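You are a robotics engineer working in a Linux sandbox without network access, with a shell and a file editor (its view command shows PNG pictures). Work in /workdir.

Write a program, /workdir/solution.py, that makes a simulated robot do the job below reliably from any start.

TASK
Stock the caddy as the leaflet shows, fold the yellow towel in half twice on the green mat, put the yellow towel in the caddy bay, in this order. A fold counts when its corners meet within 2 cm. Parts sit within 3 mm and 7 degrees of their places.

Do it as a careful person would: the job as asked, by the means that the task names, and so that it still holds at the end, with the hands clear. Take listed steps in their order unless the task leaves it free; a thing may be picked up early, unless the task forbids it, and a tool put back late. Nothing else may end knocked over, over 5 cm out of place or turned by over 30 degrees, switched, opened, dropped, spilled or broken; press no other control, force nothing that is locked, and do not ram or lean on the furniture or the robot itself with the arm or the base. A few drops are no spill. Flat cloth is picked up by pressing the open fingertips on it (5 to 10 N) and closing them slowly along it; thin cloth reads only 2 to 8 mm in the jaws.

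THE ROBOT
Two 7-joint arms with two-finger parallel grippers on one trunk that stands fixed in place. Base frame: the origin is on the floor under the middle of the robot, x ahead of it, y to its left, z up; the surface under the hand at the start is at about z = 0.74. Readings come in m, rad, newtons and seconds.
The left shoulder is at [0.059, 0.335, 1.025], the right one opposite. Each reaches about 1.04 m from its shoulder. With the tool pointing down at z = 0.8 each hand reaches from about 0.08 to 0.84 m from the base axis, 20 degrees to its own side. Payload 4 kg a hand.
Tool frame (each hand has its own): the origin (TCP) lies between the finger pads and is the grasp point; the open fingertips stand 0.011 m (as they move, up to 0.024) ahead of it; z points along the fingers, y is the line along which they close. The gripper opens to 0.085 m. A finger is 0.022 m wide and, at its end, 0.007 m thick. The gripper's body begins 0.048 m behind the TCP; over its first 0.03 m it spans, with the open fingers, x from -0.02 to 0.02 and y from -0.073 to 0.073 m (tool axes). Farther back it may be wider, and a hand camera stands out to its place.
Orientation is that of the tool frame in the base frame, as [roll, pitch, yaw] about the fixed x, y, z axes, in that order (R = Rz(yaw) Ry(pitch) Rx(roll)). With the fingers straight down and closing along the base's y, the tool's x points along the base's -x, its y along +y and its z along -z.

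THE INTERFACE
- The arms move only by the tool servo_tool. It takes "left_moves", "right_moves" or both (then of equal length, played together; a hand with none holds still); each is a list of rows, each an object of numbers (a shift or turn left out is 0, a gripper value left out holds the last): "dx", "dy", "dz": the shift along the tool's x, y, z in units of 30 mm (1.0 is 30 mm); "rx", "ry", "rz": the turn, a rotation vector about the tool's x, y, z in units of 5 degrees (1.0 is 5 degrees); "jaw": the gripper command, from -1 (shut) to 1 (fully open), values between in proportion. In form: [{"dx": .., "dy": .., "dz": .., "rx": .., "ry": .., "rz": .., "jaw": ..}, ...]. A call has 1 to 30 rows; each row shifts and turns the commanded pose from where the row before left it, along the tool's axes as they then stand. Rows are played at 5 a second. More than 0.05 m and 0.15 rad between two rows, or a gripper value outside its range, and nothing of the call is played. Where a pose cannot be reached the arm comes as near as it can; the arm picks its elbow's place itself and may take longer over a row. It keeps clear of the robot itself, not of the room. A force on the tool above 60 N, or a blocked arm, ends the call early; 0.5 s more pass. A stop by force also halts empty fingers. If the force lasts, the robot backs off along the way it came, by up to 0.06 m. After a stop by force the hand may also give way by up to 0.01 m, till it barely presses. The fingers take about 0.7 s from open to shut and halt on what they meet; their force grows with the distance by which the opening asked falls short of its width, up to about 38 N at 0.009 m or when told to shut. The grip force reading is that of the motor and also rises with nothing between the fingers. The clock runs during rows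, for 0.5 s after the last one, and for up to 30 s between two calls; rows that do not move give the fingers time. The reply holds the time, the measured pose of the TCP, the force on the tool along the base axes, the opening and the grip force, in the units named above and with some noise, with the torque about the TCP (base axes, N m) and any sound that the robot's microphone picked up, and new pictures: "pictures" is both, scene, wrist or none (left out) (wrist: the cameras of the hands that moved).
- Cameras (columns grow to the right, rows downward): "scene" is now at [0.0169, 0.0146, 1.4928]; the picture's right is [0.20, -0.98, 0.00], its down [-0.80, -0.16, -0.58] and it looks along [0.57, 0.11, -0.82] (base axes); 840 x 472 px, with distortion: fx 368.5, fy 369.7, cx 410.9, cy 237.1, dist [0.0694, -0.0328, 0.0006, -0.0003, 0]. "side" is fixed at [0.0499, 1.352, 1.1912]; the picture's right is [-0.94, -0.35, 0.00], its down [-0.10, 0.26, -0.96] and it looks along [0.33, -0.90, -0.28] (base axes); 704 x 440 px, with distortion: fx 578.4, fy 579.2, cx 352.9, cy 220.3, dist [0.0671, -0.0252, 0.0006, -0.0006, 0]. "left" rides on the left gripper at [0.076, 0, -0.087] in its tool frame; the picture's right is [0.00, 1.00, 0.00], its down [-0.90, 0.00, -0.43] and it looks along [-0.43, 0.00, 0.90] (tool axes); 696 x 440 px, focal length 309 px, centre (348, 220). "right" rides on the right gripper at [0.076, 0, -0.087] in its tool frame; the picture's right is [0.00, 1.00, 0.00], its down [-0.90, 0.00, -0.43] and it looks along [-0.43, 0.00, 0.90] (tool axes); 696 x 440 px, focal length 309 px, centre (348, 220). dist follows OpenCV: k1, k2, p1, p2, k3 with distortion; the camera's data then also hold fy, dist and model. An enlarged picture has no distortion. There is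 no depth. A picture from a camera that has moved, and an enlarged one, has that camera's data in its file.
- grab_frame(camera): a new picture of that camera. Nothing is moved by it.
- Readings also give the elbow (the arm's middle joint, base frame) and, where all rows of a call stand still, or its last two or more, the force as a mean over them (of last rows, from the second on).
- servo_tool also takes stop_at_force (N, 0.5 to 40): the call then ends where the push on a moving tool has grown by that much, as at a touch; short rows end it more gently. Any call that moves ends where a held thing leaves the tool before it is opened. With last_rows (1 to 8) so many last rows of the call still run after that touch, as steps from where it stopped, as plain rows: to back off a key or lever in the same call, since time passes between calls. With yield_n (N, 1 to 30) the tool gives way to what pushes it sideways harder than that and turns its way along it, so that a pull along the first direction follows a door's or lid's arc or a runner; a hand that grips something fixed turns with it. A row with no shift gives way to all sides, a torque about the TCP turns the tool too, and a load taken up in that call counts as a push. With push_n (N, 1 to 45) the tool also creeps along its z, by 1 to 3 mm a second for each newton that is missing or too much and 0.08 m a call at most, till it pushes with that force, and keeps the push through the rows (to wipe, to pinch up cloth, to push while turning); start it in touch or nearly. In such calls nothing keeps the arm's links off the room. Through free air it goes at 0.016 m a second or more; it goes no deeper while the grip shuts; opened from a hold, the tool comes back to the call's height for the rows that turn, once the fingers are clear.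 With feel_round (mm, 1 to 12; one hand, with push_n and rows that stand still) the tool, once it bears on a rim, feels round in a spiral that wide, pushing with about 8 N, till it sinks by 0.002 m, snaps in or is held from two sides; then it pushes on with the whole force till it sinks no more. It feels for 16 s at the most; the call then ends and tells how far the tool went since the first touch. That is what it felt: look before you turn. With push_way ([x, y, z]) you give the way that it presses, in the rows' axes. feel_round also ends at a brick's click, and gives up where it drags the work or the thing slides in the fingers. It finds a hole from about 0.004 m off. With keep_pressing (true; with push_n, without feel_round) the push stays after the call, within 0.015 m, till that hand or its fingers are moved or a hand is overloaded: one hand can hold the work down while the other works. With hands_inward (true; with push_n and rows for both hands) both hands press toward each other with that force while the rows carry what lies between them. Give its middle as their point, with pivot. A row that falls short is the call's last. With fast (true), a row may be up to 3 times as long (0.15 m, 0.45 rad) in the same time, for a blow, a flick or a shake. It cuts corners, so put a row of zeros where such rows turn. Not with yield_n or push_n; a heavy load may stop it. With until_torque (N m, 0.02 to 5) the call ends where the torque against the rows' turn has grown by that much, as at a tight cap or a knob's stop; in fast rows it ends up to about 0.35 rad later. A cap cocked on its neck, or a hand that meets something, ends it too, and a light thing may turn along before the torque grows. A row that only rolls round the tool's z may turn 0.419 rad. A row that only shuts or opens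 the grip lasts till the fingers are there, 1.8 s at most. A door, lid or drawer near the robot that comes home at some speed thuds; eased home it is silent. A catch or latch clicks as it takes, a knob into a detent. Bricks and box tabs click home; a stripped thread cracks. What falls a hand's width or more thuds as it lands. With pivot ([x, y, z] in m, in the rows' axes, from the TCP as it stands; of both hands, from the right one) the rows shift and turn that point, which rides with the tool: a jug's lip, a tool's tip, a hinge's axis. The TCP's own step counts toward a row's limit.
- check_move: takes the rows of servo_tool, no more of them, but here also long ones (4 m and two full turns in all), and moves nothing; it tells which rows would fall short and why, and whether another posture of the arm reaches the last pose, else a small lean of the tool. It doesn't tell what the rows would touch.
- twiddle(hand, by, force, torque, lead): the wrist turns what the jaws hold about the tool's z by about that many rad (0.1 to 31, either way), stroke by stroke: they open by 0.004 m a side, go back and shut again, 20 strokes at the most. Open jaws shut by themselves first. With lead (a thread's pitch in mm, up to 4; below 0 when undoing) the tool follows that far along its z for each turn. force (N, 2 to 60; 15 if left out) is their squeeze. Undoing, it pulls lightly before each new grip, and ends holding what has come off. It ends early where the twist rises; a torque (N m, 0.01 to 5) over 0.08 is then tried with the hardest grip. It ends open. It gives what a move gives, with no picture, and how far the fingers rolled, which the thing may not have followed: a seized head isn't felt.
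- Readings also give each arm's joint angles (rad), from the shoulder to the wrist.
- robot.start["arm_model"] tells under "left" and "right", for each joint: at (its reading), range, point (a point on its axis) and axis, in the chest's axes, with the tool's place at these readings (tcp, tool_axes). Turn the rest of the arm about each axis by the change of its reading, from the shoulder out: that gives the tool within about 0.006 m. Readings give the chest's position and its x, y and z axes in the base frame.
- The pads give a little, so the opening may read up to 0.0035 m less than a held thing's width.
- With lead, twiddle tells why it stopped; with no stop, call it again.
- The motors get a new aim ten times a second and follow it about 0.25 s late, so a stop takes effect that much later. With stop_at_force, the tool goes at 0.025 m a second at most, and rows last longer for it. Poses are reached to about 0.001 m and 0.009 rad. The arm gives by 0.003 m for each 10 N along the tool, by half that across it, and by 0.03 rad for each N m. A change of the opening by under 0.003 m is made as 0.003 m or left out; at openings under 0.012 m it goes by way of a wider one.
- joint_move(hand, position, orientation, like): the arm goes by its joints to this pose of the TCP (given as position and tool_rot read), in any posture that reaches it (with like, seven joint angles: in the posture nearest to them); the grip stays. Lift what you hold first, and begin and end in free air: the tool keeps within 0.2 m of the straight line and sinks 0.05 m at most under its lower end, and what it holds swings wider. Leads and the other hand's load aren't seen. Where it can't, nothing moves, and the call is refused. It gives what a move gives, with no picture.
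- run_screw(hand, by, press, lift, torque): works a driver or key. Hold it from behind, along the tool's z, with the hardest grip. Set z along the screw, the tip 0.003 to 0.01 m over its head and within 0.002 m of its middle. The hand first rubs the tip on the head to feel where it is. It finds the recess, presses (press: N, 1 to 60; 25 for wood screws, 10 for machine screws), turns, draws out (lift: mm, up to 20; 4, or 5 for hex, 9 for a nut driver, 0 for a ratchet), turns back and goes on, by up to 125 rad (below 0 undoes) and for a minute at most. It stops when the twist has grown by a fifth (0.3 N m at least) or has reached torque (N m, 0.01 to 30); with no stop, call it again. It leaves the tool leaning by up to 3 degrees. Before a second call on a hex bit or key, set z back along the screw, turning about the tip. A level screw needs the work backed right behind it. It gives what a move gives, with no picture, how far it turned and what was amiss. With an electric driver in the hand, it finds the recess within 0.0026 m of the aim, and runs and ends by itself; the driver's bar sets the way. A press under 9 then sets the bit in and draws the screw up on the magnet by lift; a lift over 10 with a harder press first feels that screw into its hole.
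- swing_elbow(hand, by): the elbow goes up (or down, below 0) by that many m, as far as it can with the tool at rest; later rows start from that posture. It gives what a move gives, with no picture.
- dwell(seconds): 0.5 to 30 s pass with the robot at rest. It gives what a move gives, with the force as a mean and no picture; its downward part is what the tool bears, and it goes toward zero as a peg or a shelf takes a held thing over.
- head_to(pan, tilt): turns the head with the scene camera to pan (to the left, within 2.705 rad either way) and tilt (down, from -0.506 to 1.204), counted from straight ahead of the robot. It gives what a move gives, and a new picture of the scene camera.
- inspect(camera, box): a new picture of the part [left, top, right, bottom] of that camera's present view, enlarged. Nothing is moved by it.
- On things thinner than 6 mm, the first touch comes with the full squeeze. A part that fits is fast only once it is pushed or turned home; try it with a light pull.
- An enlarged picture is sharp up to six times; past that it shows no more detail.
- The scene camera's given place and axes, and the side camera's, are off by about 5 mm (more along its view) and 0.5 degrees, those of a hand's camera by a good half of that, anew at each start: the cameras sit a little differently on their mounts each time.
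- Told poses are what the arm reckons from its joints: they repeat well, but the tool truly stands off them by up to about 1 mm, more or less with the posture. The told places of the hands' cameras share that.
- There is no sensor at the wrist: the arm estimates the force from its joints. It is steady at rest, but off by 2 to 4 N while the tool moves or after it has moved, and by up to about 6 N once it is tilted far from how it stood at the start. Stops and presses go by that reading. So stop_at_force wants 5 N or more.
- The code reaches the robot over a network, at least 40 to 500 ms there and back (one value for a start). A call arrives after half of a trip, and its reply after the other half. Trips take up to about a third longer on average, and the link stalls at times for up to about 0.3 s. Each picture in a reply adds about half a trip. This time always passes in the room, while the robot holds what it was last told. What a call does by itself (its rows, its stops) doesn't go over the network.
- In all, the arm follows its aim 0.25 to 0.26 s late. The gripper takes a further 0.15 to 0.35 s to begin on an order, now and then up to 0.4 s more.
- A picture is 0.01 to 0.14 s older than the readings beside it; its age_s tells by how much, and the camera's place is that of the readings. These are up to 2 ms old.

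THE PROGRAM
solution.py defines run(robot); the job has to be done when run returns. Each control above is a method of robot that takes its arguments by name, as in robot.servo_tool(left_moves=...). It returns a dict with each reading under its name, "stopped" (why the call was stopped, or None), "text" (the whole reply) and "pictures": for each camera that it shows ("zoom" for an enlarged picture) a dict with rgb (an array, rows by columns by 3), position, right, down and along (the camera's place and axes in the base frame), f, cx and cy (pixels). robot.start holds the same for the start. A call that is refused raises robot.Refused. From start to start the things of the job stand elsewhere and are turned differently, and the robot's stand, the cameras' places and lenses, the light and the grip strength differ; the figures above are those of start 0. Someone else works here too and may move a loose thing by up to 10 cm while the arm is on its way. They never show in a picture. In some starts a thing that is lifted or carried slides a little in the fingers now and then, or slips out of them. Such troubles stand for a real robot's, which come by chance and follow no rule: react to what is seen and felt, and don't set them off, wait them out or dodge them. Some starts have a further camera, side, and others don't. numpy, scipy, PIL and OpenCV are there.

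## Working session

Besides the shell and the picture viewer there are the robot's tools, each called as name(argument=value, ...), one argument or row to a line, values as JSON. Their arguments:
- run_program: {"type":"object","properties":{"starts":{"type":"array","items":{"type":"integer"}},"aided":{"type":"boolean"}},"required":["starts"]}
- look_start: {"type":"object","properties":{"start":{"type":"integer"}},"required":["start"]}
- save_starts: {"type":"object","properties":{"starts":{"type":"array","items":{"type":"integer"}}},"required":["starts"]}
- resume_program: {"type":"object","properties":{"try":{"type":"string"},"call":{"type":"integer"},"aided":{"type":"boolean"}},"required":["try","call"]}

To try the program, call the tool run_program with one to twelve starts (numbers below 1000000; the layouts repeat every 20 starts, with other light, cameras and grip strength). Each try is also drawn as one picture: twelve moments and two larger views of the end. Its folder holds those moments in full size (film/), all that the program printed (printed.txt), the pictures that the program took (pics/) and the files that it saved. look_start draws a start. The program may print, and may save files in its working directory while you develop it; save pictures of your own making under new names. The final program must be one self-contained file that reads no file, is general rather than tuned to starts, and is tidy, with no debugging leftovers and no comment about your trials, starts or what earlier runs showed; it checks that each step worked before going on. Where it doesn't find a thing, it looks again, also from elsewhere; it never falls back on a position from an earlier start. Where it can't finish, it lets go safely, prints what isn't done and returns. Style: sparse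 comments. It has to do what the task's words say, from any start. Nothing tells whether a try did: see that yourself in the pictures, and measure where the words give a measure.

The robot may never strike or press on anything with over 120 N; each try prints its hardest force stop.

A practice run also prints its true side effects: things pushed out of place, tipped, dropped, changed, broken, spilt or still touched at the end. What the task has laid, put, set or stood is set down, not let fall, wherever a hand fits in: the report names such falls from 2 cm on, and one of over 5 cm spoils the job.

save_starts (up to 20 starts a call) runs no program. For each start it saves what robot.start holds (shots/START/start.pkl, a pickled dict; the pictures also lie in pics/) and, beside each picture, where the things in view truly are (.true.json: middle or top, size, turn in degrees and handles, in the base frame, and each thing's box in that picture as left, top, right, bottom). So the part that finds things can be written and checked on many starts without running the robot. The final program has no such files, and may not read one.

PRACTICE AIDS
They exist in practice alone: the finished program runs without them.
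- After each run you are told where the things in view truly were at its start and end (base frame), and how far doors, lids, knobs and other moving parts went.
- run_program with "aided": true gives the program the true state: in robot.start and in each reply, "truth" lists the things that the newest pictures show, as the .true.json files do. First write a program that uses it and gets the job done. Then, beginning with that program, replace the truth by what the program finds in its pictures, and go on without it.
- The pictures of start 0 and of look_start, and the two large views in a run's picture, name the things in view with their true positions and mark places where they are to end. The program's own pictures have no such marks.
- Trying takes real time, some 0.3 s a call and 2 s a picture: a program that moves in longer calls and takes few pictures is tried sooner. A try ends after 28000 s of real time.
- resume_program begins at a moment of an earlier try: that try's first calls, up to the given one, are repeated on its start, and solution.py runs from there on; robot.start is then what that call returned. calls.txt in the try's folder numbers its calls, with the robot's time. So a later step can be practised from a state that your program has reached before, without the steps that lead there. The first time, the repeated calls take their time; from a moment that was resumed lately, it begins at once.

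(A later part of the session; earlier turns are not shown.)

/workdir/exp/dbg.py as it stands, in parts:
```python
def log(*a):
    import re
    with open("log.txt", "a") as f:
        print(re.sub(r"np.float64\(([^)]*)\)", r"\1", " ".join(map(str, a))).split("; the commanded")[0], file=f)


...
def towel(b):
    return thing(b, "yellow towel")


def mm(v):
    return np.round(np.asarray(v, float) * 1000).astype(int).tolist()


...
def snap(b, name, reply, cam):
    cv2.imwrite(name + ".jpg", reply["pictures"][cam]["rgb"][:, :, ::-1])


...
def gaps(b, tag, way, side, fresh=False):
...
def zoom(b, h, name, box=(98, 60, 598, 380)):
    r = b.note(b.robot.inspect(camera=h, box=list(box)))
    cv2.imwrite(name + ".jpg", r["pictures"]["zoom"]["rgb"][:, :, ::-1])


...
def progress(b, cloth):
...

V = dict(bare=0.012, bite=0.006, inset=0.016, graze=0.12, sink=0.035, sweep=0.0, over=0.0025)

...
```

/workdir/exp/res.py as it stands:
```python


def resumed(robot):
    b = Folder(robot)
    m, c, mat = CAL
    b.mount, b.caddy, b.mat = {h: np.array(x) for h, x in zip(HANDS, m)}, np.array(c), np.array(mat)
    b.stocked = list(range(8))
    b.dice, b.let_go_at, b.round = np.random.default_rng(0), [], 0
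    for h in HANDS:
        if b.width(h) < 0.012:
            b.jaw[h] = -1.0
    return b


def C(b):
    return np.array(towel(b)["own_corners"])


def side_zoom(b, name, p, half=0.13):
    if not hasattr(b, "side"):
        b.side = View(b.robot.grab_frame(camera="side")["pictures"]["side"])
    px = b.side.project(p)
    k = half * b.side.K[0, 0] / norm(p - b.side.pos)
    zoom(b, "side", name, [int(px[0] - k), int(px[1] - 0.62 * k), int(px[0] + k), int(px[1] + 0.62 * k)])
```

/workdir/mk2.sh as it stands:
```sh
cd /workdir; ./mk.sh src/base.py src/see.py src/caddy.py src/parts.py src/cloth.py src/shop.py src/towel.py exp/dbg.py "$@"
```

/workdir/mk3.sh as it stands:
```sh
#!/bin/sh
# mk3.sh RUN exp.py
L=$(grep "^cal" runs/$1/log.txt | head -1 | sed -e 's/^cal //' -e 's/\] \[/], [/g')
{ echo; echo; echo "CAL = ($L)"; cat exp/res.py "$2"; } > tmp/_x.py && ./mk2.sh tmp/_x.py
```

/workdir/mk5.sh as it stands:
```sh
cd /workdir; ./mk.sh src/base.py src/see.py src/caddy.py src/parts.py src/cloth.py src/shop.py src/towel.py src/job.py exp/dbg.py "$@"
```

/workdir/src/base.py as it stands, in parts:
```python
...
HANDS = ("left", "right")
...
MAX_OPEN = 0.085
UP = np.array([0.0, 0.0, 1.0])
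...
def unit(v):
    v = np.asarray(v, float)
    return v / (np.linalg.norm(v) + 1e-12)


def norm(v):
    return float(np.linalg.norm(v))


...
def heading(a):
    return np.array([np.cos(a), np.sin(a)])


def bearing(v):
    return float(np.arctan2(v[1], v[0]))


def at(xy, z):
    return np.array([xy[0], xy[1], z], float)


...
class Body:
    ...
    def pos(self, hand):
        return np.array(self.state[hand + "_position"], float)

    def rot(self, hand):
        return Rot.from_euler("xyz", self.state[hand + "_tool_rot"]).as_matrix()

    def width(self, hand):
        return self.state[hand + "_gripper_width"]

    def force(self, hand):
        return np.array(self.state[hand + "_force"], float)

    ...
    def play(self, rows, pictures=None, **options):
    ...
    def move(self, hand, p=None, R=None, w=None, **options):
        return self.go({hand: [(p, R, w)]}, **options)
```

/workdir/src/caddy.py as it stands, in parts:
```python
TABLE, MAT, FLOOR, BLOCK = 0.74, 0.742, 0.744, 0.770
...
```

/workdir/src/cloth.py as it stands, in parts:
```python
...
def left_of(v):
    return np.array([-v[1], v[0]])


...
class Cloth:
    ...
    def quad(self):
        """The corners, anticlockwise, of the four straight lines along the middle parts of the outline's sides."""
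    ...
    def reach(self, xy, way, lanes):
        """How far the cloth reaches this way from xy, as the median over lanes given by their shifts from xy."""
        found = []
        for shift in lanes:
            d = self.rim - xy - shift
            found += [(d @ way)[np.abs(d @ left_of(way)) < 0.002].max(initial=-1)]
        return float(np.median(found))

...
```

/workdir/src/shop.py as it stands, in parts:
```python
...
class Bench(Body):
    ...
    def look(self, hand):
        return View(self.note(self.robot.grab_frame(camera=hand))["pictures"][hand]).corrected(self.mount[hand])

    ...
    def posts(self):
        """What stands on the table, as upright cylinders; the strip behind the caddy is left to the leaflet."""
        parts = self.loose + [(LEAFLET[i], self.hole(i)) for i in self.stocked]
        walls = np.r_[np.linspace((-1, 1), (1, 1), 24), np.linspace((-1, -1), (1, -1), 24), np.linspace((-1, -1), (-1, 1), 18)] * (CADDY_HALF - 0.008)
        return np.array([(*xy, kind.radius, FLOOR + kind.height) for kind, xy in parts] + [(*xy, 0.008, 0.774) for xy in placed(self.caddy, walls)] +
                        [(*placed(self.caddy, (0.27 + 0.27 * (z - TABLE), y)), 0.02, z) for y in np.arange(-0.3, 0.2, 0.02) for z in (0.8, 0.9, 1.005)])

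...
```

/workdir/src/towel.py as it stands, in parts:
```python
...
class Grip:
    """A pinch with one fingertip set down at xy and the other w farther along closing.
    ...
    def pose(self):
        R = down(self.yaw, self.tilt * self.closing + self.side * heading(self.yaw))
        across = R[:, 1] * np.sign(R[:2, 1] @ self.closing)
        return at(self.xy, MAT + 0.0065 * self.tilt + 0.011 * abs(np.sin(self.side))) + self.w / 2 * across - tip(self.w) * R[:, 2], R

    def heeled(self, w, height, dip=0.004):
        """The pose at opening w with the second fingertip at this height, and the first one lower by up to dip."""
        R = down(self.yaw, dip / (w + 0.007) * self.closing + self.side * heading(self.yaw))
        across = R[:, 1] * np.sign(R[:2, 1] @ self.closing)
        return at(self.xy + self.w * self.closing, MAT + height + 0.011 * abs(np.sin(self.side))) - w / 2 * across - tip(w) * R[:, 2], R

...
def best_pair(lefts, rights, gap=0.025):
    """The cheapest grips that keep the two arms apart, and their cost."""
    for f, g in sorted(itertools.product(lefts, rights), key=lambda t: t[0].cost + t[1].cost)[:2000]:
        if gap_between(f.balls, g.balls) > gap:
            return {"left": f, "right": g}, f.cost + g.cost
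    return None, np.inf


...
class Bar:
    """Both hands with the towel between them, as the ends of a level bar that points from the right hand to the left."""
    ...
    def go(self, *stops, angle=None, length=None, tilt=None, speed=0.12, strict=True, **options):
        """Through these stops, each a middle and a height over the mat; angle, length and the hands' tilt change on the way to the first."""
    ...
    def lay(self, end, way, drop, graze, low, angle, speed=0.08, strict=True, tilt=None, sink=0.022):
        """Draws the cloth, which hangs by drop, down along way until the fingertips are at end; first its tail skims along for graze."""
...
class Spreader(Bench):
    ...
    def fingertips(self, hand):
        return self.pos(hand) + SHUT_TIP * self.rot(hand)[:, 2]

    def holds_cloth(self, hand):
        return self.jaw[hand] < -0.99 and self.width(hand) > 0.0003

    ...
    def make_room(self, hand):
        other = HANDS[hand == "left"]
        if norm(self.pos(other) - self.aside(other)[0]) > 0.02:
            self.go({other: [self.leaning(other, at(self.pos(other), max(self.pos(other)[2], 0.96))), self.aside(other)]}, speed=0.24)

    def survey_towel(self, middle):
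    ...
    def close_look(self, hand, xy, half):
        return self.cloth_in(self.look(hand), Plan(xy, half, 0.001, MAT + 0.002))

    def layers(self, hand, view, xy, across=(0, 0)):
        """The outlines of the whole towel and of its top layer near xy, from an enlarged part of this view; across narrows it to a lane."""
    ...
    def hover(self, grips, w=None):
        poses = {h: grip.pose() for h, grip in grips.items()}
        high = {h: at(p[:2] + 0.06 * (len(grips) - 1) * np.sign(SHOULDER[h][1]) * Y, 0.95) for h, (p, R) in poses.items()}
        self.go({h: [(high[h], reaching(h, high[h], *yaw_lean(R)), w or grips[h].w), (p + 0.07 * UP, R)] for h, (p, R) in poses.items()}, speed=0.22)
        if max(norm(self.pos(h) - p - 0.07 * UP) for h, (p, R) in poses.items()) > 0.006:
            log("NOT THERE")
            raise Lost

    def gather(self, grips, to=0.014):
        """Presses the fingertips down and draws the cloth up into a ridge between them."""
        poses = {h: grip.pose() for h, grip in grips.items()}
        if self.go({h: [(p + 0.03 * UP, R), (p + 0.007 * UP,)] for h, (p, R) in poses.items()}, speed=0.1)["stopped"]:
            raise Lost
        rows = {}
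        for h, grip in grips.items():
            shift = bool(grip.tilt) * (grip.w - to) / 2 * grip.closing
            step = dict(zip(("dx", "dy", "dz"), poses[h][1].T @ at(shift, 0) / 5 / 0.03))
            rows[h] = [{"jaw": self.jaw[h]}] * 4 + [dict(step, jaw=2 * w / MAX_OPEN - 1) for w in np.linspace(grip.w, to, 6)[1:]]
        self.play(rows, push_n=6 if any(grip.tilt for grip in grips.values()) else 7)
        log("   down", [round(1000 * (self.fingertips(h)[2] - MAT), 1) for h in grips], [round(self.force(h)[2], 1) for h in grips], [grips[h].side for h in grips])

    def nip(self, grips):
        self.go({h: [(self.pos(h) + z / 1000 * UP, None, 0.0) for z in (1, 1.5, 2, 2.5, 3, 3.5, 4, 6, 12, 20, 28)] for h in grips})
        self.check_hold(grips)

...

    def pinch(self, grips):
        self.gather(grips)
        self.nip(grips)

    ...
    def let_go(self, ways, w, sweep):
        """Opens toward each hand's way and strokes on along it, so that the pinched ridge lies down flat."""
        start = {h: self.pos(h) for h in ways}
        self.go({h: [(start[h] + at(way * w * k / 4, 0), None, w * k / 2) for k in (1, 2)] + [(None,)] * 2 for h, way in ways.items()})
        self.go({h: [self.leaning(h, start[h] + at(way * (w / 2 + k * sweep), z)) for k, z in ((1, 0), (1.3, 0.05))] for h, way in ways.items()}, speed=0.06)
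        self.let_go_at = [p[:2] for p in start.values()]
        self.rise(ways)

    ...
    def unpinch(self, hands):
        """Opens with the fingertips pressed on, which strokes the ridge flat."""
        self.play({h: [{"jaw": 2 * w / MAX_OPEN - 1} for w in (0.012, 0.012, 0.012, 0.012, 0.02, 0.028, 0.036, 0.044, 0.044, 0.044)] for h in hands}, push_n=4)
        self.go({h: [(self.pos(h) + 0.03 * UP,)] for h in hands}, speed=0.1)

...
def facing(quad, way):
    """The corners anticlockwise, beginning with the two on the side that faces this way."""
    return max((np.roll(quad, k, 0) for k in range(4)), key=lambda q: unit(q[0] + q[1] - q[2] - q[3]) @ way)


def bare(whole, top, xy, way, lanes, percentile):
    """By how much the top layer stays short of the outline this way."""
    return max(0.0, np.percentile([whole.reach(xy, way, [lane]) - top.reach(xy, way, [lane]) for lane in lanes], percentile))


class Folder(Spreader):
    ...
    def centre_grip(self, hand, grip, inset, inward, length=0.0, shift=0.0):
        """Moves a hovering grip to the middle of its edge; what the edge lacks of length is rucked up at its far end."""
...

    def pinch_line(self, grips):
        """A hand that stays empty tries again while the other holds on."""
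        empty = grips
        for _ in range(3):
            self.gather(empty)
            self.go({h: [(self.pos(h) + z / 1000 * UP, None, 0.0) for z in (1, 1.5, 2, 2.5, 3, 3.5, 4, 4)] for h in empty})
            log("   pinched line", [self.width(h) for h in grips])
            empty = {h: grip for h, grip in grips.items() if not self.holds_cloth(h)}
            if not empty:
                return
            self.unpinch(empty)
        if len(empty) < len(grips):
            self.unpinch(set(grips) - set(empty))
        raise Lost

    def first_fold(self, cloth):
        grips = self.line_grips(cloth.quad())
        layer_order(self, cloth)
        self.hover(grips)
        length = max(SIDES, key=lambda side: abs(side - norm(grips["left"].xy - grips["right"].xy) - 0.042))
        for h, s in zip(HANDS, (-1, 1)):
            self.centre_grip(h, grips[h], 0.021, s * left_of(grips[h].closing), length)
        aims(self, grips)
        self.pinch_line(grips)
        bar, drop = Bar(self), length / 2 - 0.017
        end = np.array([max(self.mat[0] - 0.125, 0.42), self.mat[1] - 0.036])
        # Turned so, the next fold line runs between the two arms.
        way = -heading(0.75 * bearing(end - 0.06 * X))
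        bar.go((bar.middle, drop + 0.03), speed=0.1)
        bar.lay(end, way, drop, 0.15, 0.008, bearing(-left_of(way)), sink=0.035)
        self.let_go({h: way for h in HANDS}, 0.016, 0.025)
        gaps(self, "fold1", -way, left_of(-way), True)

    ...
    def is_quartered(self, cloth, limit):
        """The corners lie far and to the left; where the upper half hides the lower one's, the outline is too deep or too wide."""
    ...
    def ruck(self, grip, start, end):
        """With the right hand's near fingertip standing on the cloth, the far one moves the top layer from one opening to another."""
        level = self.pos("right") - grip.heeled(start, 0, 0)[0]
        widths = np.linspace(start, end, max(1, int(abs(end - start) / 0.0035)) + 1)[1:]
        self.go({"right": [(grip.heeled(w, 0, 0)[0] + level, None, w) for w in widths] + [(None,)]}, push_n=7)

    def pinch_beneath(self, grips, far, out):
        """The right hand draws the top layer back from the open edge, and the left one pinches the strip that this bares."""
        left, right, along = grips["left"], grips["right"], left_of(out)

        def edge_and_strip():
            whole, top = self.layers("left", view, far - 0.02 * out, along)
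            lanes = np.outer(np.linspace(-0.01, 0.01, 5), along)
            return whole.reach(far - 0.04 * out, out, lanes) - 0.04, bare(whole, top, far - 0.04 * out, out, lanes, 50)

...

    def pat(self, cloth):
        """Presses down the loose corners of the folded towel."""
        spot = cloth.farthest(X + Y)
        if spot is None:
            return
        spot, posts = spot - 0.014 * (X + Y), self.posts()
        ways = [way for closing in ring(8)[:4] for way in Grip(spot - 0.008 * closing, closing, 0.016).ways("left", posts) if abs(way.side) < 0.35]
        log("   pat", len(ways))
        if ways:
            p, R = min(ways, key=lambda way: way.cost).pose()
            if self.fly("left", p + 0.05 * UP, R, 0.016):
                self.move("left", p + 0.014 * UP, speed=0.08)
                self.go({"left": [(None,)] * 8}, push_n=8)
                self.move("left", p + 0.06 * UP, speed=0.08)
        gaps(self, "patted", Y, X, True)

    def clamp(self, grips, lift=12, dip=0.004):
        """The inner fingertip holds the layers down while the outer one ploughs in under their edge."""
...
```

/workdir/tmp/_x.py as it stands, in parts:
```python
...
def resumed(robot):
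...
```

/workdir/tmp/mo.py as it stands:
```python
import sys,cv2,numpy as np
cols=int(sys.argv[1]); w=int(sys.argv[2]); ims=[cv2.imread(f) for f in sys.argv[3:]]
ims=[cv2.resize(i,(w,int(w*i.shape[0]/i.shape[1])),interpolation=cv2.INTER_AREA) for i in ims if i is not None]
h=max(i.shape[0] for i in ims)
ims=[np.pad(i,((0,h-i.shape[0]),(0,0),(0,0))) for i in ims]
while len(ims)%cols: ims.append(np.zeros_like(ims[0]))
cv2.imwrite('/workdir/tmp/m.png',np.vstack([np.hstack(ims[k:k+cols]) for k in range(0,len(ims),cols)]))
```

View /workdir/tmp/m.png

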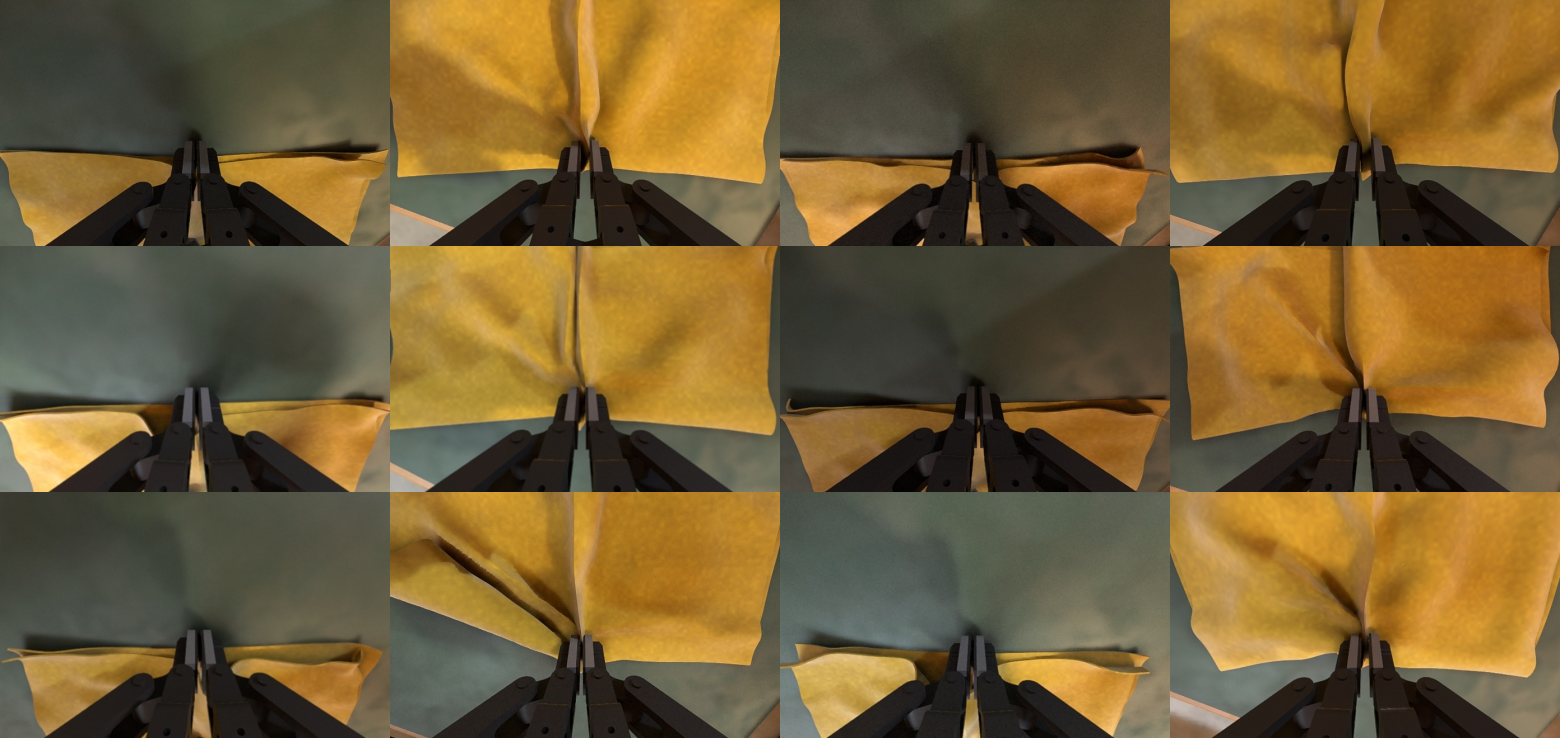

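```bash
cd /workdir; for r in 069 076 078 092; do echo "### $r"; for d in runs/${r}_*; do grep -B7 "gaps fold2" $d/log.txt | grep "pinched\|widths\|gaps fold2\|down" | tail -4 | cut -c1-110 | sed 's/^ *//; s/gaps fold2//; s/pinched//' | tr '\n' ';' | cut -c1-260; echo; done | grep -v '^$'; done; for r in 083 084 085 086 087 088 089 090 091; do grep -h "^V = " runs/${r}_*/solution.py | tail -1; grep -h "pinched\|widths" runs/${r}_*/log.txt | tail -4 | tr '\n' ' '; echo; done
```

```text
### 069
down [1.7, 3.3] [5.3, 6.3] [0.0, -0.3]; [0.0044, 0.0024]; max 23 [(2, [0, 0, 4]), (1, [-10, 2, 6]), (3, [-3, -20, 7]), (0, [-12, 1, 8])];
 max 25 [(0, [0, 0, 1]), (1, [-15, -3, 1]), (2, [-16, 9, 3]), (3, [7, 9, 3])];down [2.2, 6.4] [6.0, 5.5] [0.0, -0.45]; [0.0036, 0.0032]; max 37 [(0, [0, 0, 1]), (2, [37, 4, 1]), (3, [31, 2, 1]), (1, [25, -10, 7])];
 max 14 [(0, [0, 0, 1]), (3, [9, 2, 1]), (1, [1, 4, 11]), (2, [2, 6, 13])];down [1.0, 3.4] [4.0, 4.7] [0.0, -0.3]; [0.0052, 0.0023]; max 20 [(2, [0, 0, 3]), (3, [-6, -1, 4]), (1, [12, -7, 11]), (0, [-2, -1, 13])];
down [1.9, 6.1] [4.6, 4.9] [0.0, -0.45]; [0.0035, 0.0016]; max 18 [(2, [0, 0, 1]), (3, [15, 4, 2]), (1, [-1, 1, 3]), (0, [1, 0, 13])];
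down [1.7, 3.4] [5.0, 5.8] [0.0, -0.3]; [0.0041, 0.0027]; max 17 [(3, [0, 0, 1]), (0, [-10, -1, 4]), (1, [-11, 2, 12]), (2, [-10, 3, 14])];
down [2.2, 4.5] [-1.5, 3.1] [0.0, -0.3]; [0.004, 0.0028]; max 28 [(2, [0, 0, 1]), (3, [-2, -4, 2]), (1, [25, -11, 3]), (0, [3, 0, 9])];
down [1.8, 6.3] [4.6, 6.0] [0.0, -0.45]; [0.0039, 0.0016]; max 29 [(3, [0, 0, 1]), (1, [-16, -4, 2]), (2, [-14, -1, 2]), (0, [-10, -12, 25])];
 [0.0, 0.0016];down [1.4, 4.7] [6.0, 6.2] [0.0, -0.3]; [0.0039, 0.0029]; max 21 [(0, [0, 0, 1]), (2, [14, -16, 1]), (1, [3, -13, 3]), (3, [3, -2, 11])];
### 076
 max 30 [(0, [0, 0, 1]), (1, [-4, -28, 1]), (3, [7, -2, 11]), (2, [1, -23, 12])];down [1.1, 6.2] [7.1, 8.1] [0.0, -0.45]; line [0.002, 0.0029]; max 32 [(1, [0, 0, 9]), (3, [13, 21, 9]), (0, [3, 0, 11]), (2, [3, 31, 15])];
down [1.4, 4.0] [6.9, 6.7] [0.0, -0.3]; line [0.0025, 0.0022]; max 19 [(1, [0, 0, 9]), (3, [-3, 15, 20]), (2, [0, 1, 24]), (0, [2, 3, 27])];
down [2.0, 7.2] [7.9, 6.9] [0.0, -0.45]; line [0.0016, 0.002]; max 42 [(0, [0, 0, 1]), (2, [-31, -15, 1]), (3, [-23, -35, 5]), (1, [-2, -1, 9])];
down [1.4, 3.8] [7.8, 6.1] [0.0, -0.15]; line [0.0028, 0.0028]; max 35 [(0, [0, 0, 1]), (3, [-1, 27, 1]), (2, [0, 29, 9]), (1, [6, -2, 19])];
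down [1.0, 6.7] [7.6, 6.6] [0.0, -0.45]; line [0.002, 0.002]; max 29 [(1, [0, 0, 4]), (3, [1, 7, 19]), (0, [4, -5, 21]), (2, [8, 2, 32])];
down [1.5, 6.4] [5.3, 10.2] [0.0, -0.45]; line [0.0033, 0.002]; max 37 [(0, [0, 0, 2]), (1, [4, 6, 3]), (2, [9, -26, 5]), (3, [16, -29, 7])];
down [1.8, 6.6] [6.5, 7.9] [0.0, -0.45]; line [0.0023, 0.002]; max 33 [(2, [0, 0, 1]), (0, [-26, -11, 3]), (1, [-14, -12, 5]), (3, [3, 5, 5])];
down [1.7, 3.2] [6.2, 6.9] [0.0, -0.15]; line [0.0027, 0.0027]; max 37 [(1, [0, 0, 1]), (2, [-3, 29, 2]), (3, [-2, 27, 3]), (0, [-4, -7, 8])];
down [1.7, 3.5] [8.5, 9.2] [0.0, -0.2]; line [0.0023, 0.0021]; max 27 [(3, [0, 0, 1]), (0, [4, -4, 2]), (1, [14, -22, 8]), (2, [6, -9, 20])];
### 078
down [1.6, 6.2] [7.5, 9.0] [0.0, -0.45]; line [0.0023, 0.002]; max 18 [(1, [0, 0, 4]), (3, [6, -14, 5]), (0, [-4, 0, 7]), (2, [-1, -3, 18])];
 line [0.0, 0.002];down [2.5] [6.5] [0.0]; line [0.0032, 0.002]; [((0, 3), [-2, -26, 3]), ((1, 2), [-15, -9, 11])];
down [1.6, 3.7] [7.1, 6.0] [0.0, -0.2]; line [0.002, 0.0041]; [((0, 1), [7, -10, 10]), ((2, 3), [31, -35, 0])];
down [1.8, 5.9] [7.2, 6.8] [0.0, -0.45]; line [0.0019, 0.0064]; max 16 [(1, [0, 0, 1]), (0, [-5, 0, 5]), (3, [0, -1, 6]), (2, [1, -2, 17])];
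 line [0.0, 0.0036];down [2.6] [8.2] [0.0]; line [0.0008, 0.0036]; max 46 [(1, [0, 0, 1]), (2, [-20, -21, 1]), (3, [-14, -3, 1]), (0, [-20, 23, 14])];
down [2.4, 5.9] [7.6, 7.0] [0.0, -0.45]; line [0.0024, 0.0031]; [((1, 2), [-15, 8, 3]), ((0, 3), [-2, 12, 0])];
down [1.8, 4.8] [8.1, 8.4] [0.0, -0.3]; line [0.0017, 0.0017]; max 34 [(2, [0, 0, 1]), (1, [7, -14, 9]), (3, [-2, -16, 10]), (0, [-6, -29, 17])];
down [2.2, 6.0] [7.7, 6.6] [0.0, -0.45]; line [0.002, 0.0064]; max 19 [(2, [0, 0, 1]), (3, [-6, -3, 4]), (0, [-1, -2, 6]), (1, [1, -9, 18])];
down [1.7, 3.4] [6.1, 6.6] [0.0, -0.2]; line [0.0021, 0.0021]; max 26 [(0, [0, 0, 8]), (3, [14, -4, 9]), (2, [4, -24, 16]), (1, [5, -9, 18])];
 line [0.0, 0.0039];down [2.3] [7.6] [0.0]; line [0.0039, 0.0039]; max 43 [(1, [0, 0, 1]), (0, [-25, -6, 10]), (3, [-17, -23, 15]), (2, [-31, -26, 16])];
 line [0.0, 0.0021];down [2.2] [8.5] [0.0]; line [0.0031, 0.0021]; max 70 [(1, [0, 0, 1]), (2, [-31, -2, 3]), (3, [-31, -13, 5]), (0, [-50, -48, 10])];
### 092
down [3.5] [6.3] [-0.2]; line [0.002];widths [0.0023, 0.002]; max 16 [(3, [0, 0, 1]), (1, [0, -16, 3]), (2, [-3, -13, 4]), (0, [-7, -4, 7])];
down [4.4] [8.0] [-0.3]; line [0.0051];widths [0.0016, 0.0029]; max 21 [(2, [0, 0, 1]), (0, [13, -4, 4]), (1, [0, 0, 4]), (3, [7, -11, 18])];
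down [3.3] [7.2] [-0.2]; line [0.0035];widths [0.0023, 0.0035]; max 14 [(3, [0, 0, 1]), (0, [4, 1, 2]), (2, [7, -4, 12]), (1, [4, -2, 13])];
down [3.5] [7.1] [-0.2]; line [0.0057];widths [0.0024, 0.0024]; max 21 [(0, [0, 0, 1]), (3, [-3, 4, 9]), (2, [1, 2, 11]), (1, [-9, -1, 20])];
down [3.9] [9.0] [-0.2]; line [0.0029];widths [0.0021, 0.0029]; [((3, 2), [2, 8, 8]), ((0, 1), [18, -98, 3])];
V = dict(strip=0, w=0.048, shift=0.008, graze=0.1, sink=0.03, sweep=0.012, dip=0.0036)
   pinched line [0.0021, 0.0028]    pinched [0.0037]    pinched line [0.0023]    widths [0.0037, 0.0023] 
V = dict(strip=0, w=0.06, steps=3, rise=0.0, over=0.008, graze=0.12, sink=0.035, sweep=0.02)
   pinched line [0.0021, 0.0028]    pinched line [0.0023]    widths [0.0048, 0.0023]    widths [0.0048, 0.0023] 
V = dict(strip=0, w=0.06, steps=((0,0.04),(0.03,0),(0.03,0),(0.02,-0.02)), over=0.008, graze=0.12, sink=0.035, sweep=0.02)
   pinched line [0.0023]    widths [0.0037, 0.0023]    widths [0.0037, 0.0023] 
V = dict(strip=0, w=0.05, back=0.045, seed=0.008, inset=0.016, graze=0.12, sink=0.035, sweep=0.02)
   pinched [0.0021]    widths [0.0039, 0.0021]    pinched line [0.0039]    widths [0.0039, 0.0039] 
V = dict(strip=0, lean=0.04, hold=0.045, back=0.014, forth=0.014, bite=0.007, inset=0.016, graze=0.12, sink=0.035, sweep=0.02)
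   widths [0.0016, 0.0439]    pinched line [0.0023]    widths [0.0016, 0.0023] 
V = dict(strip=0, drags=[(0.015, 0.012), (0.027, 0.012)])
   widths [0.0, 0.0407]    gaps pinched [((0, 3), [-3, 4, 0]), ((1, 2), [-14, -21, 0])] 
V = dict(strip=0, lean=0.04, hold=0.06, back=0.026, forth=0.022, bite=0.006, inset=0.016, graze=0.12, sink=0.035, sweep=0.02)
   pinched line [0.0064]    widths [0.0023, 0.0021]    pinched [0.0071]    pinched line [0.0028] 
V = dict(hold=0.05, bare=0.012, forth=0.0, bite=0.006, inset=0.016, graze=0.12, sink=0.035, sweep=0.0)
   pinched line [0.0]    pinched line [0.0]    pinched line [0.0] 
V = dict(hold=0.068, bare=0.012, bite=0.006, inset=0.016, graze=0.12, sink=0.035, sweep=0.0)
   pinched line [0.0028]    widths [0.0021, 0.0023]    pinched [0.0071]    pinched line [0.0028] 
```

```bash
cd /workdir; cat > exp/z2.py <<'EOF'


def try_crease(b, tag, xy, along, out, inset, side, w=0.044, force=7):
    ways = Grip(xy + inset * out - w / 2 * along, along, w).ways("right", b.posts())
    g = min(ways, key=lambda g: abs(g.side * heading(g.yaw) @ out - side) + 0.01 * g.cost)
    p, R = g.pose()
    b.go({"right": [(at(b.pos("right"), max(b.pos("right")[2], 0.8)),), (p + 0.05 * UP, R, w)]}, speed=0.24)
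    cloth = b.close_look("right", xy, 0.1)
    edge = xy - out * cloth.reach(xy, -out, np.outer((-0.025, -0.02, 0.02, 0.025), along))
    g.xy = edge + inset * out - w / 2 * along
    b.gather({"right": g})
    b.go({"right": [(b.pos("right") + z / 1000 * UP, None, 0.0) for z in (1, 1.5, 2, 2.5, 3, 3.5, 4, 4, 8, 14)]})
    log(tag, "inset", inset, "side", round(g.side * heading(g.yaw) @ out, 2), "edge moved", mm((edge - xy) @ out), "width", b.width("right"))
    zoom(b, "right", "z_" + tag, (0, 0, 696, 440))
    b.move("right", b.pos("right") - 0.011 * UP)
    b.unpinch(["right"])


def run(robot):
    b = resumed(robot)
    b.stocked = []
    b.dice, b.let_go_at, b.laid, b.ironed, b.green = np.random.default_rng(0), [], X, [], None
    b.folds, b.round = 1, 1
    cloth = b.survey_towel(b.mat)
    a, b_, c, d = facing(cloth.quad(), X)
    out = unit(a + b_ - c - d)
    along = left_of(out)
    near = lambda k: (c + d) / 2 + k * along
    b.make_room("right")
    for tag, k, inset, side in (("a", 0.0, 0.007, 0.3), ("b", -0.1, 0.004, 0.3), ("c", 0.1, 0.010, 0.3), ("d", -0.04, 0.001, 0.3), ("e", 0.05, 0.005, 0.15), ("f", -0.09, 0.007, 0.45)):
        try_crease(b, tag, near(k), along, out, inset, side)
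    gaps(b, "end", out, along, True)
EOF
./mk3.sh 084_start7 exp/z2.py
```

```text
(no output)
```

resume_program(
  try="084_start7",
  call=90,
  aided=true,
)

```text
start 7: the program ran to its end; ended at 318 s after 58 calls; force stops 0; side effects: none; picture: runs/097_start7/film.png
truly, at the start (base frame, m): mix oil bottle middle [0.442, -0.335, 0.789], turned -63.0 degrees; mix oil bottle middle [0.577, -0.186, 0.789], turned -117.0 degrees; fuel stabilizer bottle middle [0.526, -0.339, 0.796], turned -91.0 degrees; grease jar middle [0.51, -0.231, 0.769], turned -170.0 degrees; plug socket middle [0.308, -0.17, 0.771], turned 0.0 degrees; long spark plug middle [0.36, -0.182, 0.787], turned 0.0 degrees; long spark plug middle [0.36, -0.23, 0.787], turned 0.0 degrees; tire gauge middle [0.36, -0.278, 0.808], turned 0.0 degrees; yellow towel middle [0.529, 0.277, 0.76], its own corners [[0.533, 0.291, 0.743], [0.453, 0.226, 0.746], [0.455, 0.21, 0.757], [0.662, 0.313, 0.744]], 28% lying open; green mat top [0.5, 0.335, 0.742], turned -90.0 degrees; caddy bay top [0.419, -0.01, 0.744], turned -90.0 degrees; tractor caddy middle [0.475, -0.01, 0.757], turned -90.0 degrees; leaflet middle [0.828, -0.079, 0.873], turned -98.0 degrees
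truly, at the end (base frame, m): mix oil bottle middle [0.442, -0.335, 0.789], turned -63.0 degrees; mix oil bottle middle [0.577, -0.186, 0.789], turned -117.0 degrees; fuel stabilizer bottle middle [0.526, -0.339, 0.796], turned -91.0 degrees; grease jar middle [0.51, -0.231, 0.769], turned -170.0 degrees; plug socket middle [0.308, -0.17, 0.771], turned 0.0 degrees; long spark plug middle [0.36, -0.182, 0.787], turned 0.0 degrees; long spark plug middle [0.36, -0.23, 0.787], turned 0.0 degrees; tire gauge middle [0.36, -0.278, 0.808], turned 0.0 degrees; yellow towel middle [0.479, 0.327, 0.746], its own corners [[0.462, 0.489, 0.748], [0.609, 0.233, 0.743], [0.609, 0.237, 0.743], [0.456, 0.488, 0.748]], 46% lying open; green mat top [0.5, 0.335, 0.742], turned -90.0 degrees; caddy bay top [0.419, -0.01, 0.744], turned -90.0 degrees; tractor caddy middle [0.475, -0.01, 0.757], turned -90.0 degrees; starter pawl box middle [0.4, 0.7, 0.75], turned 7.0 degrees
```

```bash
cd /workdir; cat runs/097_start7/log.txt | cut -c1-200; python3 tmp/mo.py 3 520 runs/097_start7/z_*.jpg
```

```text
   down [3.9] [6.6] [-0.3]
a inset 0.007 side 0.3 edge moved 1 width 0.0028
   down [4.1] [7.7] [-0.3]
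b inset 0.004 side 0.3 edge moved -6 width 0.0037
   down [4.6] [6.2] [-0.3]
c inset 0.01 side 0.3 edge moved -8 width 0.0028
   down [3.6] [6.8] [-0.3]
d inset 0.001 side 0.3 edge moved -4 width 0.0
   down [3.2] [7.3] [-0.2]
e inset 0.005 side 0.2 edge moved -4 width 0.0023
   down [5.1] [6.9] [-0.45]
f inset 0.007 side 0.45 edge moved -8 width 0.0021
   gaps end [((0, 3), [-6, 2, 0]), ((1, 2), [2, 3, 0])]
```

View /workdir/tmp/m.png

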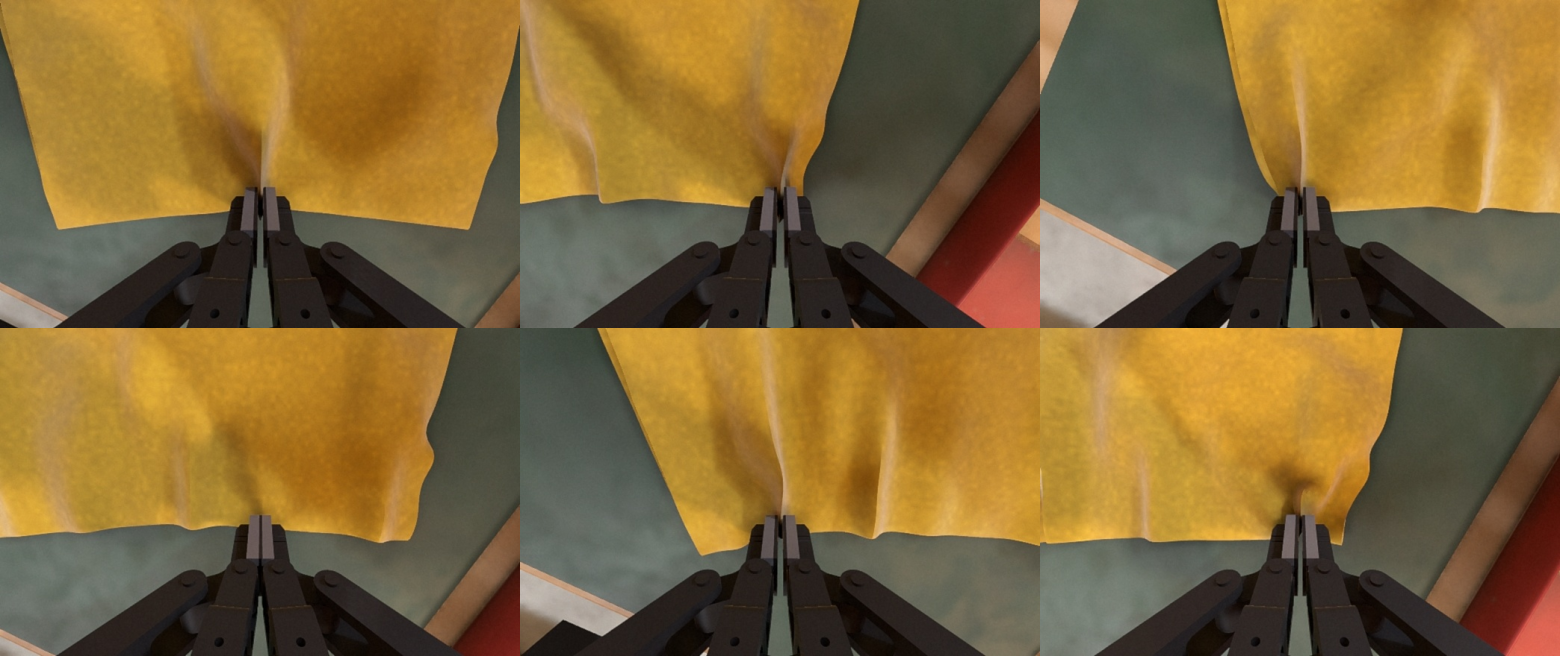

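```bash
cd /workdir; cp src/towel.py tmp/towel_095.py; python3 - <<'EOF'
import re
s = open('src/towel.py').read()
old = s[s.index('    def gather(self, grips, to=0.014):'):s.index('    def nip(self, grips):')]
new = '''    def land(self, grips):
        poses = {h: grip.pose() for h, grip in grips.items()}
        if self.go({h: [(p + 0.03 * UP, R), (p + 0.007 * UP,)] for h, (p, R) in poses.items()}, speed=0.1)["stopped"]:
            raise Lost

    def gather(self, grips, to=0.014):
        """Presses the fingertips down and draws the cloth up into a ridge between them."""
        rows = {}
        for h, grip in grips.items():
            shift = bool(grip.tilt) * (grip.w - to) / 2 * grip.closing
            step = dict(zip(("dx", "dy", "dz"), self.rot(h).T @ at(shift, 0) / 5 / 0.03))
            rows[h] = [{"jaw": self.jaw[h]}] * 4 + [dict(step, jaw=2 * w / MAX_OPEN - 1) for w in np.linspace(grip.w, to, 6)[1:]]
        self.play(rows, push_n=6 if any(grip.tilt for grip in grips.values()) else 7)
        log("   down", [round(1000 * (self.fingertips(h)[2] - MAT), 1) for h in grips], [round(self.force(h)[2], 1) for h in grips], [grips[h].side for h in grips])

'''
s = s.replace(old, new)
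s = s.replace('''    def pinch(self, grips):
        self.gather(grips)''', '''    def pinch(self, grips):
        self.land(grips)
        self.gather(grips)''')
old = s[s.index('    def pinch_line(self, grips):'):s.index('    def first_fold(self, cloth):')]
new = '''    def pinch_low(self, grips):
        """Gathers and shuts without lifting; returns the grips that stay empty."""
        self.gather(grips)
        self.go({h: [(self.pos(h) + z / 1000 * UP, None, 0.0) for z in (1, 1.5, 2, 2.5, 3, 3.5, 4, 4)] for h in grips})
        log("   pinched line", [self.width(h) for h in grips])
        return {h: grip for h, grip in grips.items() if not self.holds_cloth(h)}

    def pinch_line(self, grips):
        """A hand that stays empty tries again while the other holds on."""
        empty = grips
        for _ in range(3):
            self.land(empty)
            empty = self.pinch_low(empty)
            if not empty:
                return
            self.unpinch(empty)
        raise Lost

'''
s = s.replace(old, new)
old = s[s.index('    def pinch_beneath(self, grips, far, out):'):s.index('    def pat(self, cloth):')]
new = '''    def step_beneath(self, grips, far, out):
        """The right hand draws the top layer back from the open edge while the left one steps on the strip that this bares."""
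        left, right, along = grips["left"], grips["right"], left_of(out)

        def edge_and_strip():
            whole, top = self.layers("left", view, far - 0.02 * out, along)
            lanes = np.outer(np.linspace(-0.01, 0.01, 5), along)
            return whole.reach(far - 0.04 * out, out, lanes) - 0.04, bare(whole, top, far - 0.04 * out, out, lanes, 50)

        self.go({"left": [(left.pose()[0] + 0.03 * UP,)], "right": [(right.pose()[0] + 0.009 * UP,)]}, speed=0.1)
        self.go({"right": [(None,)] * 5}, push_n=7)
        view, drawn, most = self.look("left"), 0.0, right.w - 0.018
        first, given = edge, strip = edge_and_strip()
        log("   edge", mm([first, strip]))
        while True:
            lack = V["bare"] - (strip + min(given, 0.008) + drawn + edge - first) / 2
            if lack < 0.002 or drawn > most - 0.004 or first - edge > 0.006:
                break
            more = np.clip(lack, 0.004, most - drawn)
            self.ruck(right, right.w - drawn, right.w - drawn - more)
            drawn, (edge, strip) = drawn + more, edge_and_strip()
            log("   edge", mm([edge, strip, drawn]), mm(self.pos("right") - right.pose()[0]), self.force("right"), self.width("right"))
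        zoom(self, "left", "zh%02d_1" % self.round)
        gaps(self, "drawn", out, along, True)
        if lack < 0.004:
            left.xy = far + (edge + 0.011 - V["bite"]) * out - left.w / 2 * along
            self.land({"left": left})
            self.go({"left": [(None,)] * 5}, push_n=7)
        self.ruck(right, right.w - drawn, right.w)
        self.move("right", self.pos("right") + 0.03 * UP, speed=0.1)
        zoom(self, "left", "zh%02d_2" % self.round, (0, 0, 696, 440))
        if lack >= 0.004:
            raise Lost

    def second_fold(self, cloth):
        """A pinch takes one layer alone; with the lower one held, the top one rides on it."""
        a, b, c, d = facing(cloth.quad(), X)
        out = unit(a + b - c - d)
        along, posts = left_of(out), self.posts()
        hem = V["right"] == "hem"

        def middle(xy, way):
            ahead, behind = (cloth.reach(xy, s * along, np.outer(np.linspace(0.012, 0.05, 8), -way)) for s in (1, -1))
            xy = xy + (ahead - behind) / 2 * along
            return xy + way * cloth.reach(xy, way, np.outer(np.linspace(-0.008, 0.008, 3), along)), ahead + behind

        def across(xy):
            return Grip(xy - 0.022 * along, along, 0.044)

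        (far, length), (near, _) = middle((a + b) / 2, out), middle((c + d) / 2, -out)
        # Carrying draws the upper half back, so it is left a little longer.
        far, hold = far - V["over"] * along, np.clip(norm(far - near) - 0.1, 0.054, 0.068) - 0.004 * (self.tries - 1)
        lefts = [g for g in across(far + 0.004 * out).ways("left", posts) if g.side * heading(g.yaw) @ out > 0.04]
        rights = Grip(near + hold * out, -out, min(hold - 0.012, 0.05)).ways("right", posts)
        grips = best_pair(lefts, rights, 0.03)[0] or best_pair(lefts, rights, 0.02)[0]
        rights = (Grip(near + (V["shift"] - V["over"]) * along - 0.006 * out, out, 0.026, 0.22) if hem else across(near + V["inset"] * out)).ways("right", posts)
        right = grips and (best_pair([grips["left"]], rights, 0.03)[0] or best_pair([grips["left"]], rights, 0.02)[0])
        if not right:
            log("NO GRIPS")
            raise Lost
        right = right["right"]
        log("   strip", V, [(round(g.yaw, 2), g.side) for g in (*grips.values(), right)])
        self.hover(grips)
        self.step_beneath(grips, far, out)
        p, R = right.pose()
        self.go({"right": [(at(near - 0.035 * out, p[2] + 0.04),), (p + at(-0.05 * out, 0.05), R, right.w), (p + 0.05 * UP,)]}, speed=0.12)
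        grips["right"] = right
        if hem:
            close = self.close_look("right", near, 0.08)
            right.xy = right.xy - out * (close.reach(right.xy, -out, np.outer(np.linspace(-0.008, 0.008, 3), along)) + 0.006)
            self.clamp({"right": right}, 4, 0.0055)
            empty = self.pinch_low({"left": grips["left"]})
        else:
            self.centre_grip("right", right, V["inset"], out, shift=-V["over"])
            self.land({"right": right})
            empty = self.pinch_low(grips)
        zoom(self, "left", "zh%02d_3" % self.round, (0, 0, 696, 440))
        zoom(self, "right", "zh%02d_c" % self.round, (0, 0, 696, 440))
        gaps(self, "both", out, along, True)
        halves(self, far, out)
        if empty:
            self.unpinch(HANDS)
            raise Lost
        self.depth = length / 2
        bar, drop = Bar(self), self.depth - 0.017
        angle = bar.angle - bearing(out)
        bar.go((bar.middle, drop + 0.03), speed=0.1)
        log("   widths", [self.width(h) for h in HANDS])
        gaps(self, "hanging", out, along, True)
        snap(self, "zh%02d_h" % self.round, self.state, "scene")
        bar.lay(np.array([bar.middle[0] + 0.01, self.mat[1] - 0.14]), -Y, drop, V["graze"], 0.011, angle, sink=V["sink"])
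        gaps(self, "laid", Y, X, True)
        self.let_go({"left": -Y, "right": -X if hem else -Y}, 0.016, V["sweep"])
        gaps(self, "fold2", Y, X, True)

'''
s = s.replace(old, new)
s = s.replace('''        level = self.pos("right") - grip.heeled(start, 0, 0)[0]
''', '''        level = self.pos("right") - grip.heeled(start, 0, 0)[0]
''')
open('src/towel.py', 'w').write(s)
d = open('exp/dbg.py').read()
d = d.replace('V = dict(bare=0.012, bite=0.006, inset=0.016, graze=0.12, sink=0.035, sweep=0.0, over=0.0025)', 'V = dict(right="pinch", bare=0.014, bite=0.008, inset=0.007, shift=0.008, graze=0.12, sink=0.035, sweep=0.0, over=0.001)')
d += '''

def halves(b, far, out):
    along, t = left_of(out), towel(b)
    p = b.fingertips("left")[:2]
    if t:
        log("   halves true", sorted(mm((np.array(t["own_corners"])[:, :2] - p) @ along)))
    cloth = b.close_look("left", far, 0.2)
    if cloth.found:
        rim = cloth.rim[(cloth.rim - far) @ out > -0.04]
        log("   halves left cam", mm(np.percentile((rim - p) @ along, (0, 100))) if len(rim) else None)
'''
open('exp/dbg.py', 'w').write(d)
EOF
cat > exp/z3.py <<'EOF'


def run(robot):
    b = resumed(robot)
    b.stocked = []
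    b.dice, b.let_go_at, b.laid, b.ironed, b.green = np.random.default_rng(0), [], X, [], None
    b.flips = b.unfoldings = 0
    b.folds, b.round, b.tries = 1, 1, 1
    V.update(right="hem")
    cloth = b.survey_towel(b.mat)
    b.second_fold(cloth)
    b.folds, b.round = 2, 2
    cloth = b.survey_towel(b.mat)
    progress(b, cloth)
    zoom(b, "left", "zz", (200, 100, 500, 290))
    log("quartered", b.is_quartered(cloth, 0.017))
EOF
./mk3.sh 084_start7 exp/z3.py
```

```text
(no output)
```

resume_program(
  try="084_start7",
  call=90,
  aided=true,
)

```text
start 7: the program crashed; ended at 246 s after 29 calls; force stops 0; side effects: caddy towel is still touched; picture: runs/098_start7/film.png
truly, at the start (base frame, m): mix oil bottle middle [0.442, -0.335, 0.789], turned -63.0 degrees; mix oil bottle middle [0.577, -0.186, 0.789], turned -117.0 degrees; fuel stabilizer bottle middle [0.526, -0.339, 0.796], turned -91.0 degrees; grease jar middle [0.51, -0.231, 0.769], turned -170.0 degrees; plug socket middle [0.308, -0.17, 0.771], turned 0.0 degrees; long spark plug middle [0.36, -0.182, 0.787], turned 0.0 degrees; long spark plug middle [0.36, -0.23, 0.787], turned 0.0 degrees; tire gauge middle [0.36, -0.278, 0.808], turned 0.0 degrees; yellow towel middle [0.529, 0.277, 0.76], its own corners [[0.533, 0.291, 0.743], [0.453, 0.226, 0.746], [0.455, 0.21, 0.757], [0.662, 0.313, 0.744]], 28% lying open; green mat top [0.5, 0.335, 0.742], turned -90.0 degrees; caddy bay top [0.419, -0.01, 0.744], turned -90.0 degrees; tractor caddy middle [0.475, -0.01, 0.757], turned -90.0 degrees; leaflet middle [0.828, -0.079, 0.873], turned -98.0 degrees
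truly, at the end (base frame, m): mix oil bottle middle [0.442, -0.335, 0.789], turned -63.0 degrees; mix oil bottle middle [0.577, -0.186, 0.789], turned -117.0 degrees; fuel stabilizer bottle middle [0.526, -0.339, 0.796], turned -91.0 degrees; grease jar middle [0.51, -0.231, 0.769], turned -170.0 degrees; plug socket middle [0.308, -0.17, 0.771], turned 0.0 degrees; long spark plug middle [0.36, -0.182, 0.787], turned 0.0 degrees; long spark plug middle [0.36, -0.23, 0.787], turned 0.0 degrees; tire gauge middle [0.36, -0.278, 0.808], turned 0.0 degrees; yellow towel middle [0.479, 0.336, 0.744], its own corners [[0.473, 0.499, 0.748], [0.614, 0.249, 0.745], [0.621, 0.246, 0.743], [0.469, 0.502, 0.749]], 51% lying open; green mat top [0.5, 0.335, 0.742], turned -90.0 degrees; caddy bay top [0.419, -0.01, 0.744], turned -90.0 degrees; tractor caddy middle [0.475, -0.01, 0.757], turned -90.0 degrees; starter pawl box middle [0.4, 0.7, 0.75], turned 7.0 degrees
Traceback (most recent call last):
  File "solution.py", line 2012, in run
    b.second_fold(cloth)
    ~~~~~~~~~~~~~^^^^^^^
  File "solution.py", line 1609, in second_fold
    self.clamp({"right": right}, 4, 0.0055)
    ~~~~~~~~~~^^^^^^^^^^^^^^^^^^^^^^^^^^^^^
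  File "solution.py", line 1660, in clamp
    self.check_hold(grips)
    ~~~~~~~~~~~~~~~^^^^^^^
  File "solution.py", line 1235, in check_hold
    raise Lost
<run_path>.Lost
```

```bash
cd /workdir; cat runs/098_start7/log.txt | cut -c1-200; tail -5 runs/098_start7/printed.txt; python3 tmp/mo.py 3 520 runs/098_start7/z*.jpg runs/098_start7/it*.jpg
```

```text
   strip {'right': 'hem', 'bare': 0.014, 'bite': 0.008, 'inset': 0.007, 'shift': 0.008, 'graze': 0.12, 'sink': 0.035, 'sweep': 0.0, 'over': 0.001} [(3.68, -0.05), (-4.18, 0.45), (-1.04, 0.0)]
   edge [-2, 1]
   edge [-4, 6, 13] [-6, 2, 3] [ 2.8 -0.3  5.4] 0.0373
   edge [-5, 10, 18] [-8, 1, 4] [ 2.6 -1.   6.2] 0.0315
   gaps drawn [((0, 3), [-3, 4, 1]), ((2, 1), [-4, 6, 2])]
   rest [(4.8, 2.6, 4.2)]
   pinched [0.0]
    self.check_hold(grips)
    ~~~~~~~~~~~~~~~^^^^^^^
  File "solution.py", line 1235, in check_hold
    raise Lost
<run_path>.Lost
[ WARN:0@0.010] global loadsave.cpp:275 findDecoder imread_('runs/098_start7/it*.jpg'): can't open/read file: check file path/integrity
```

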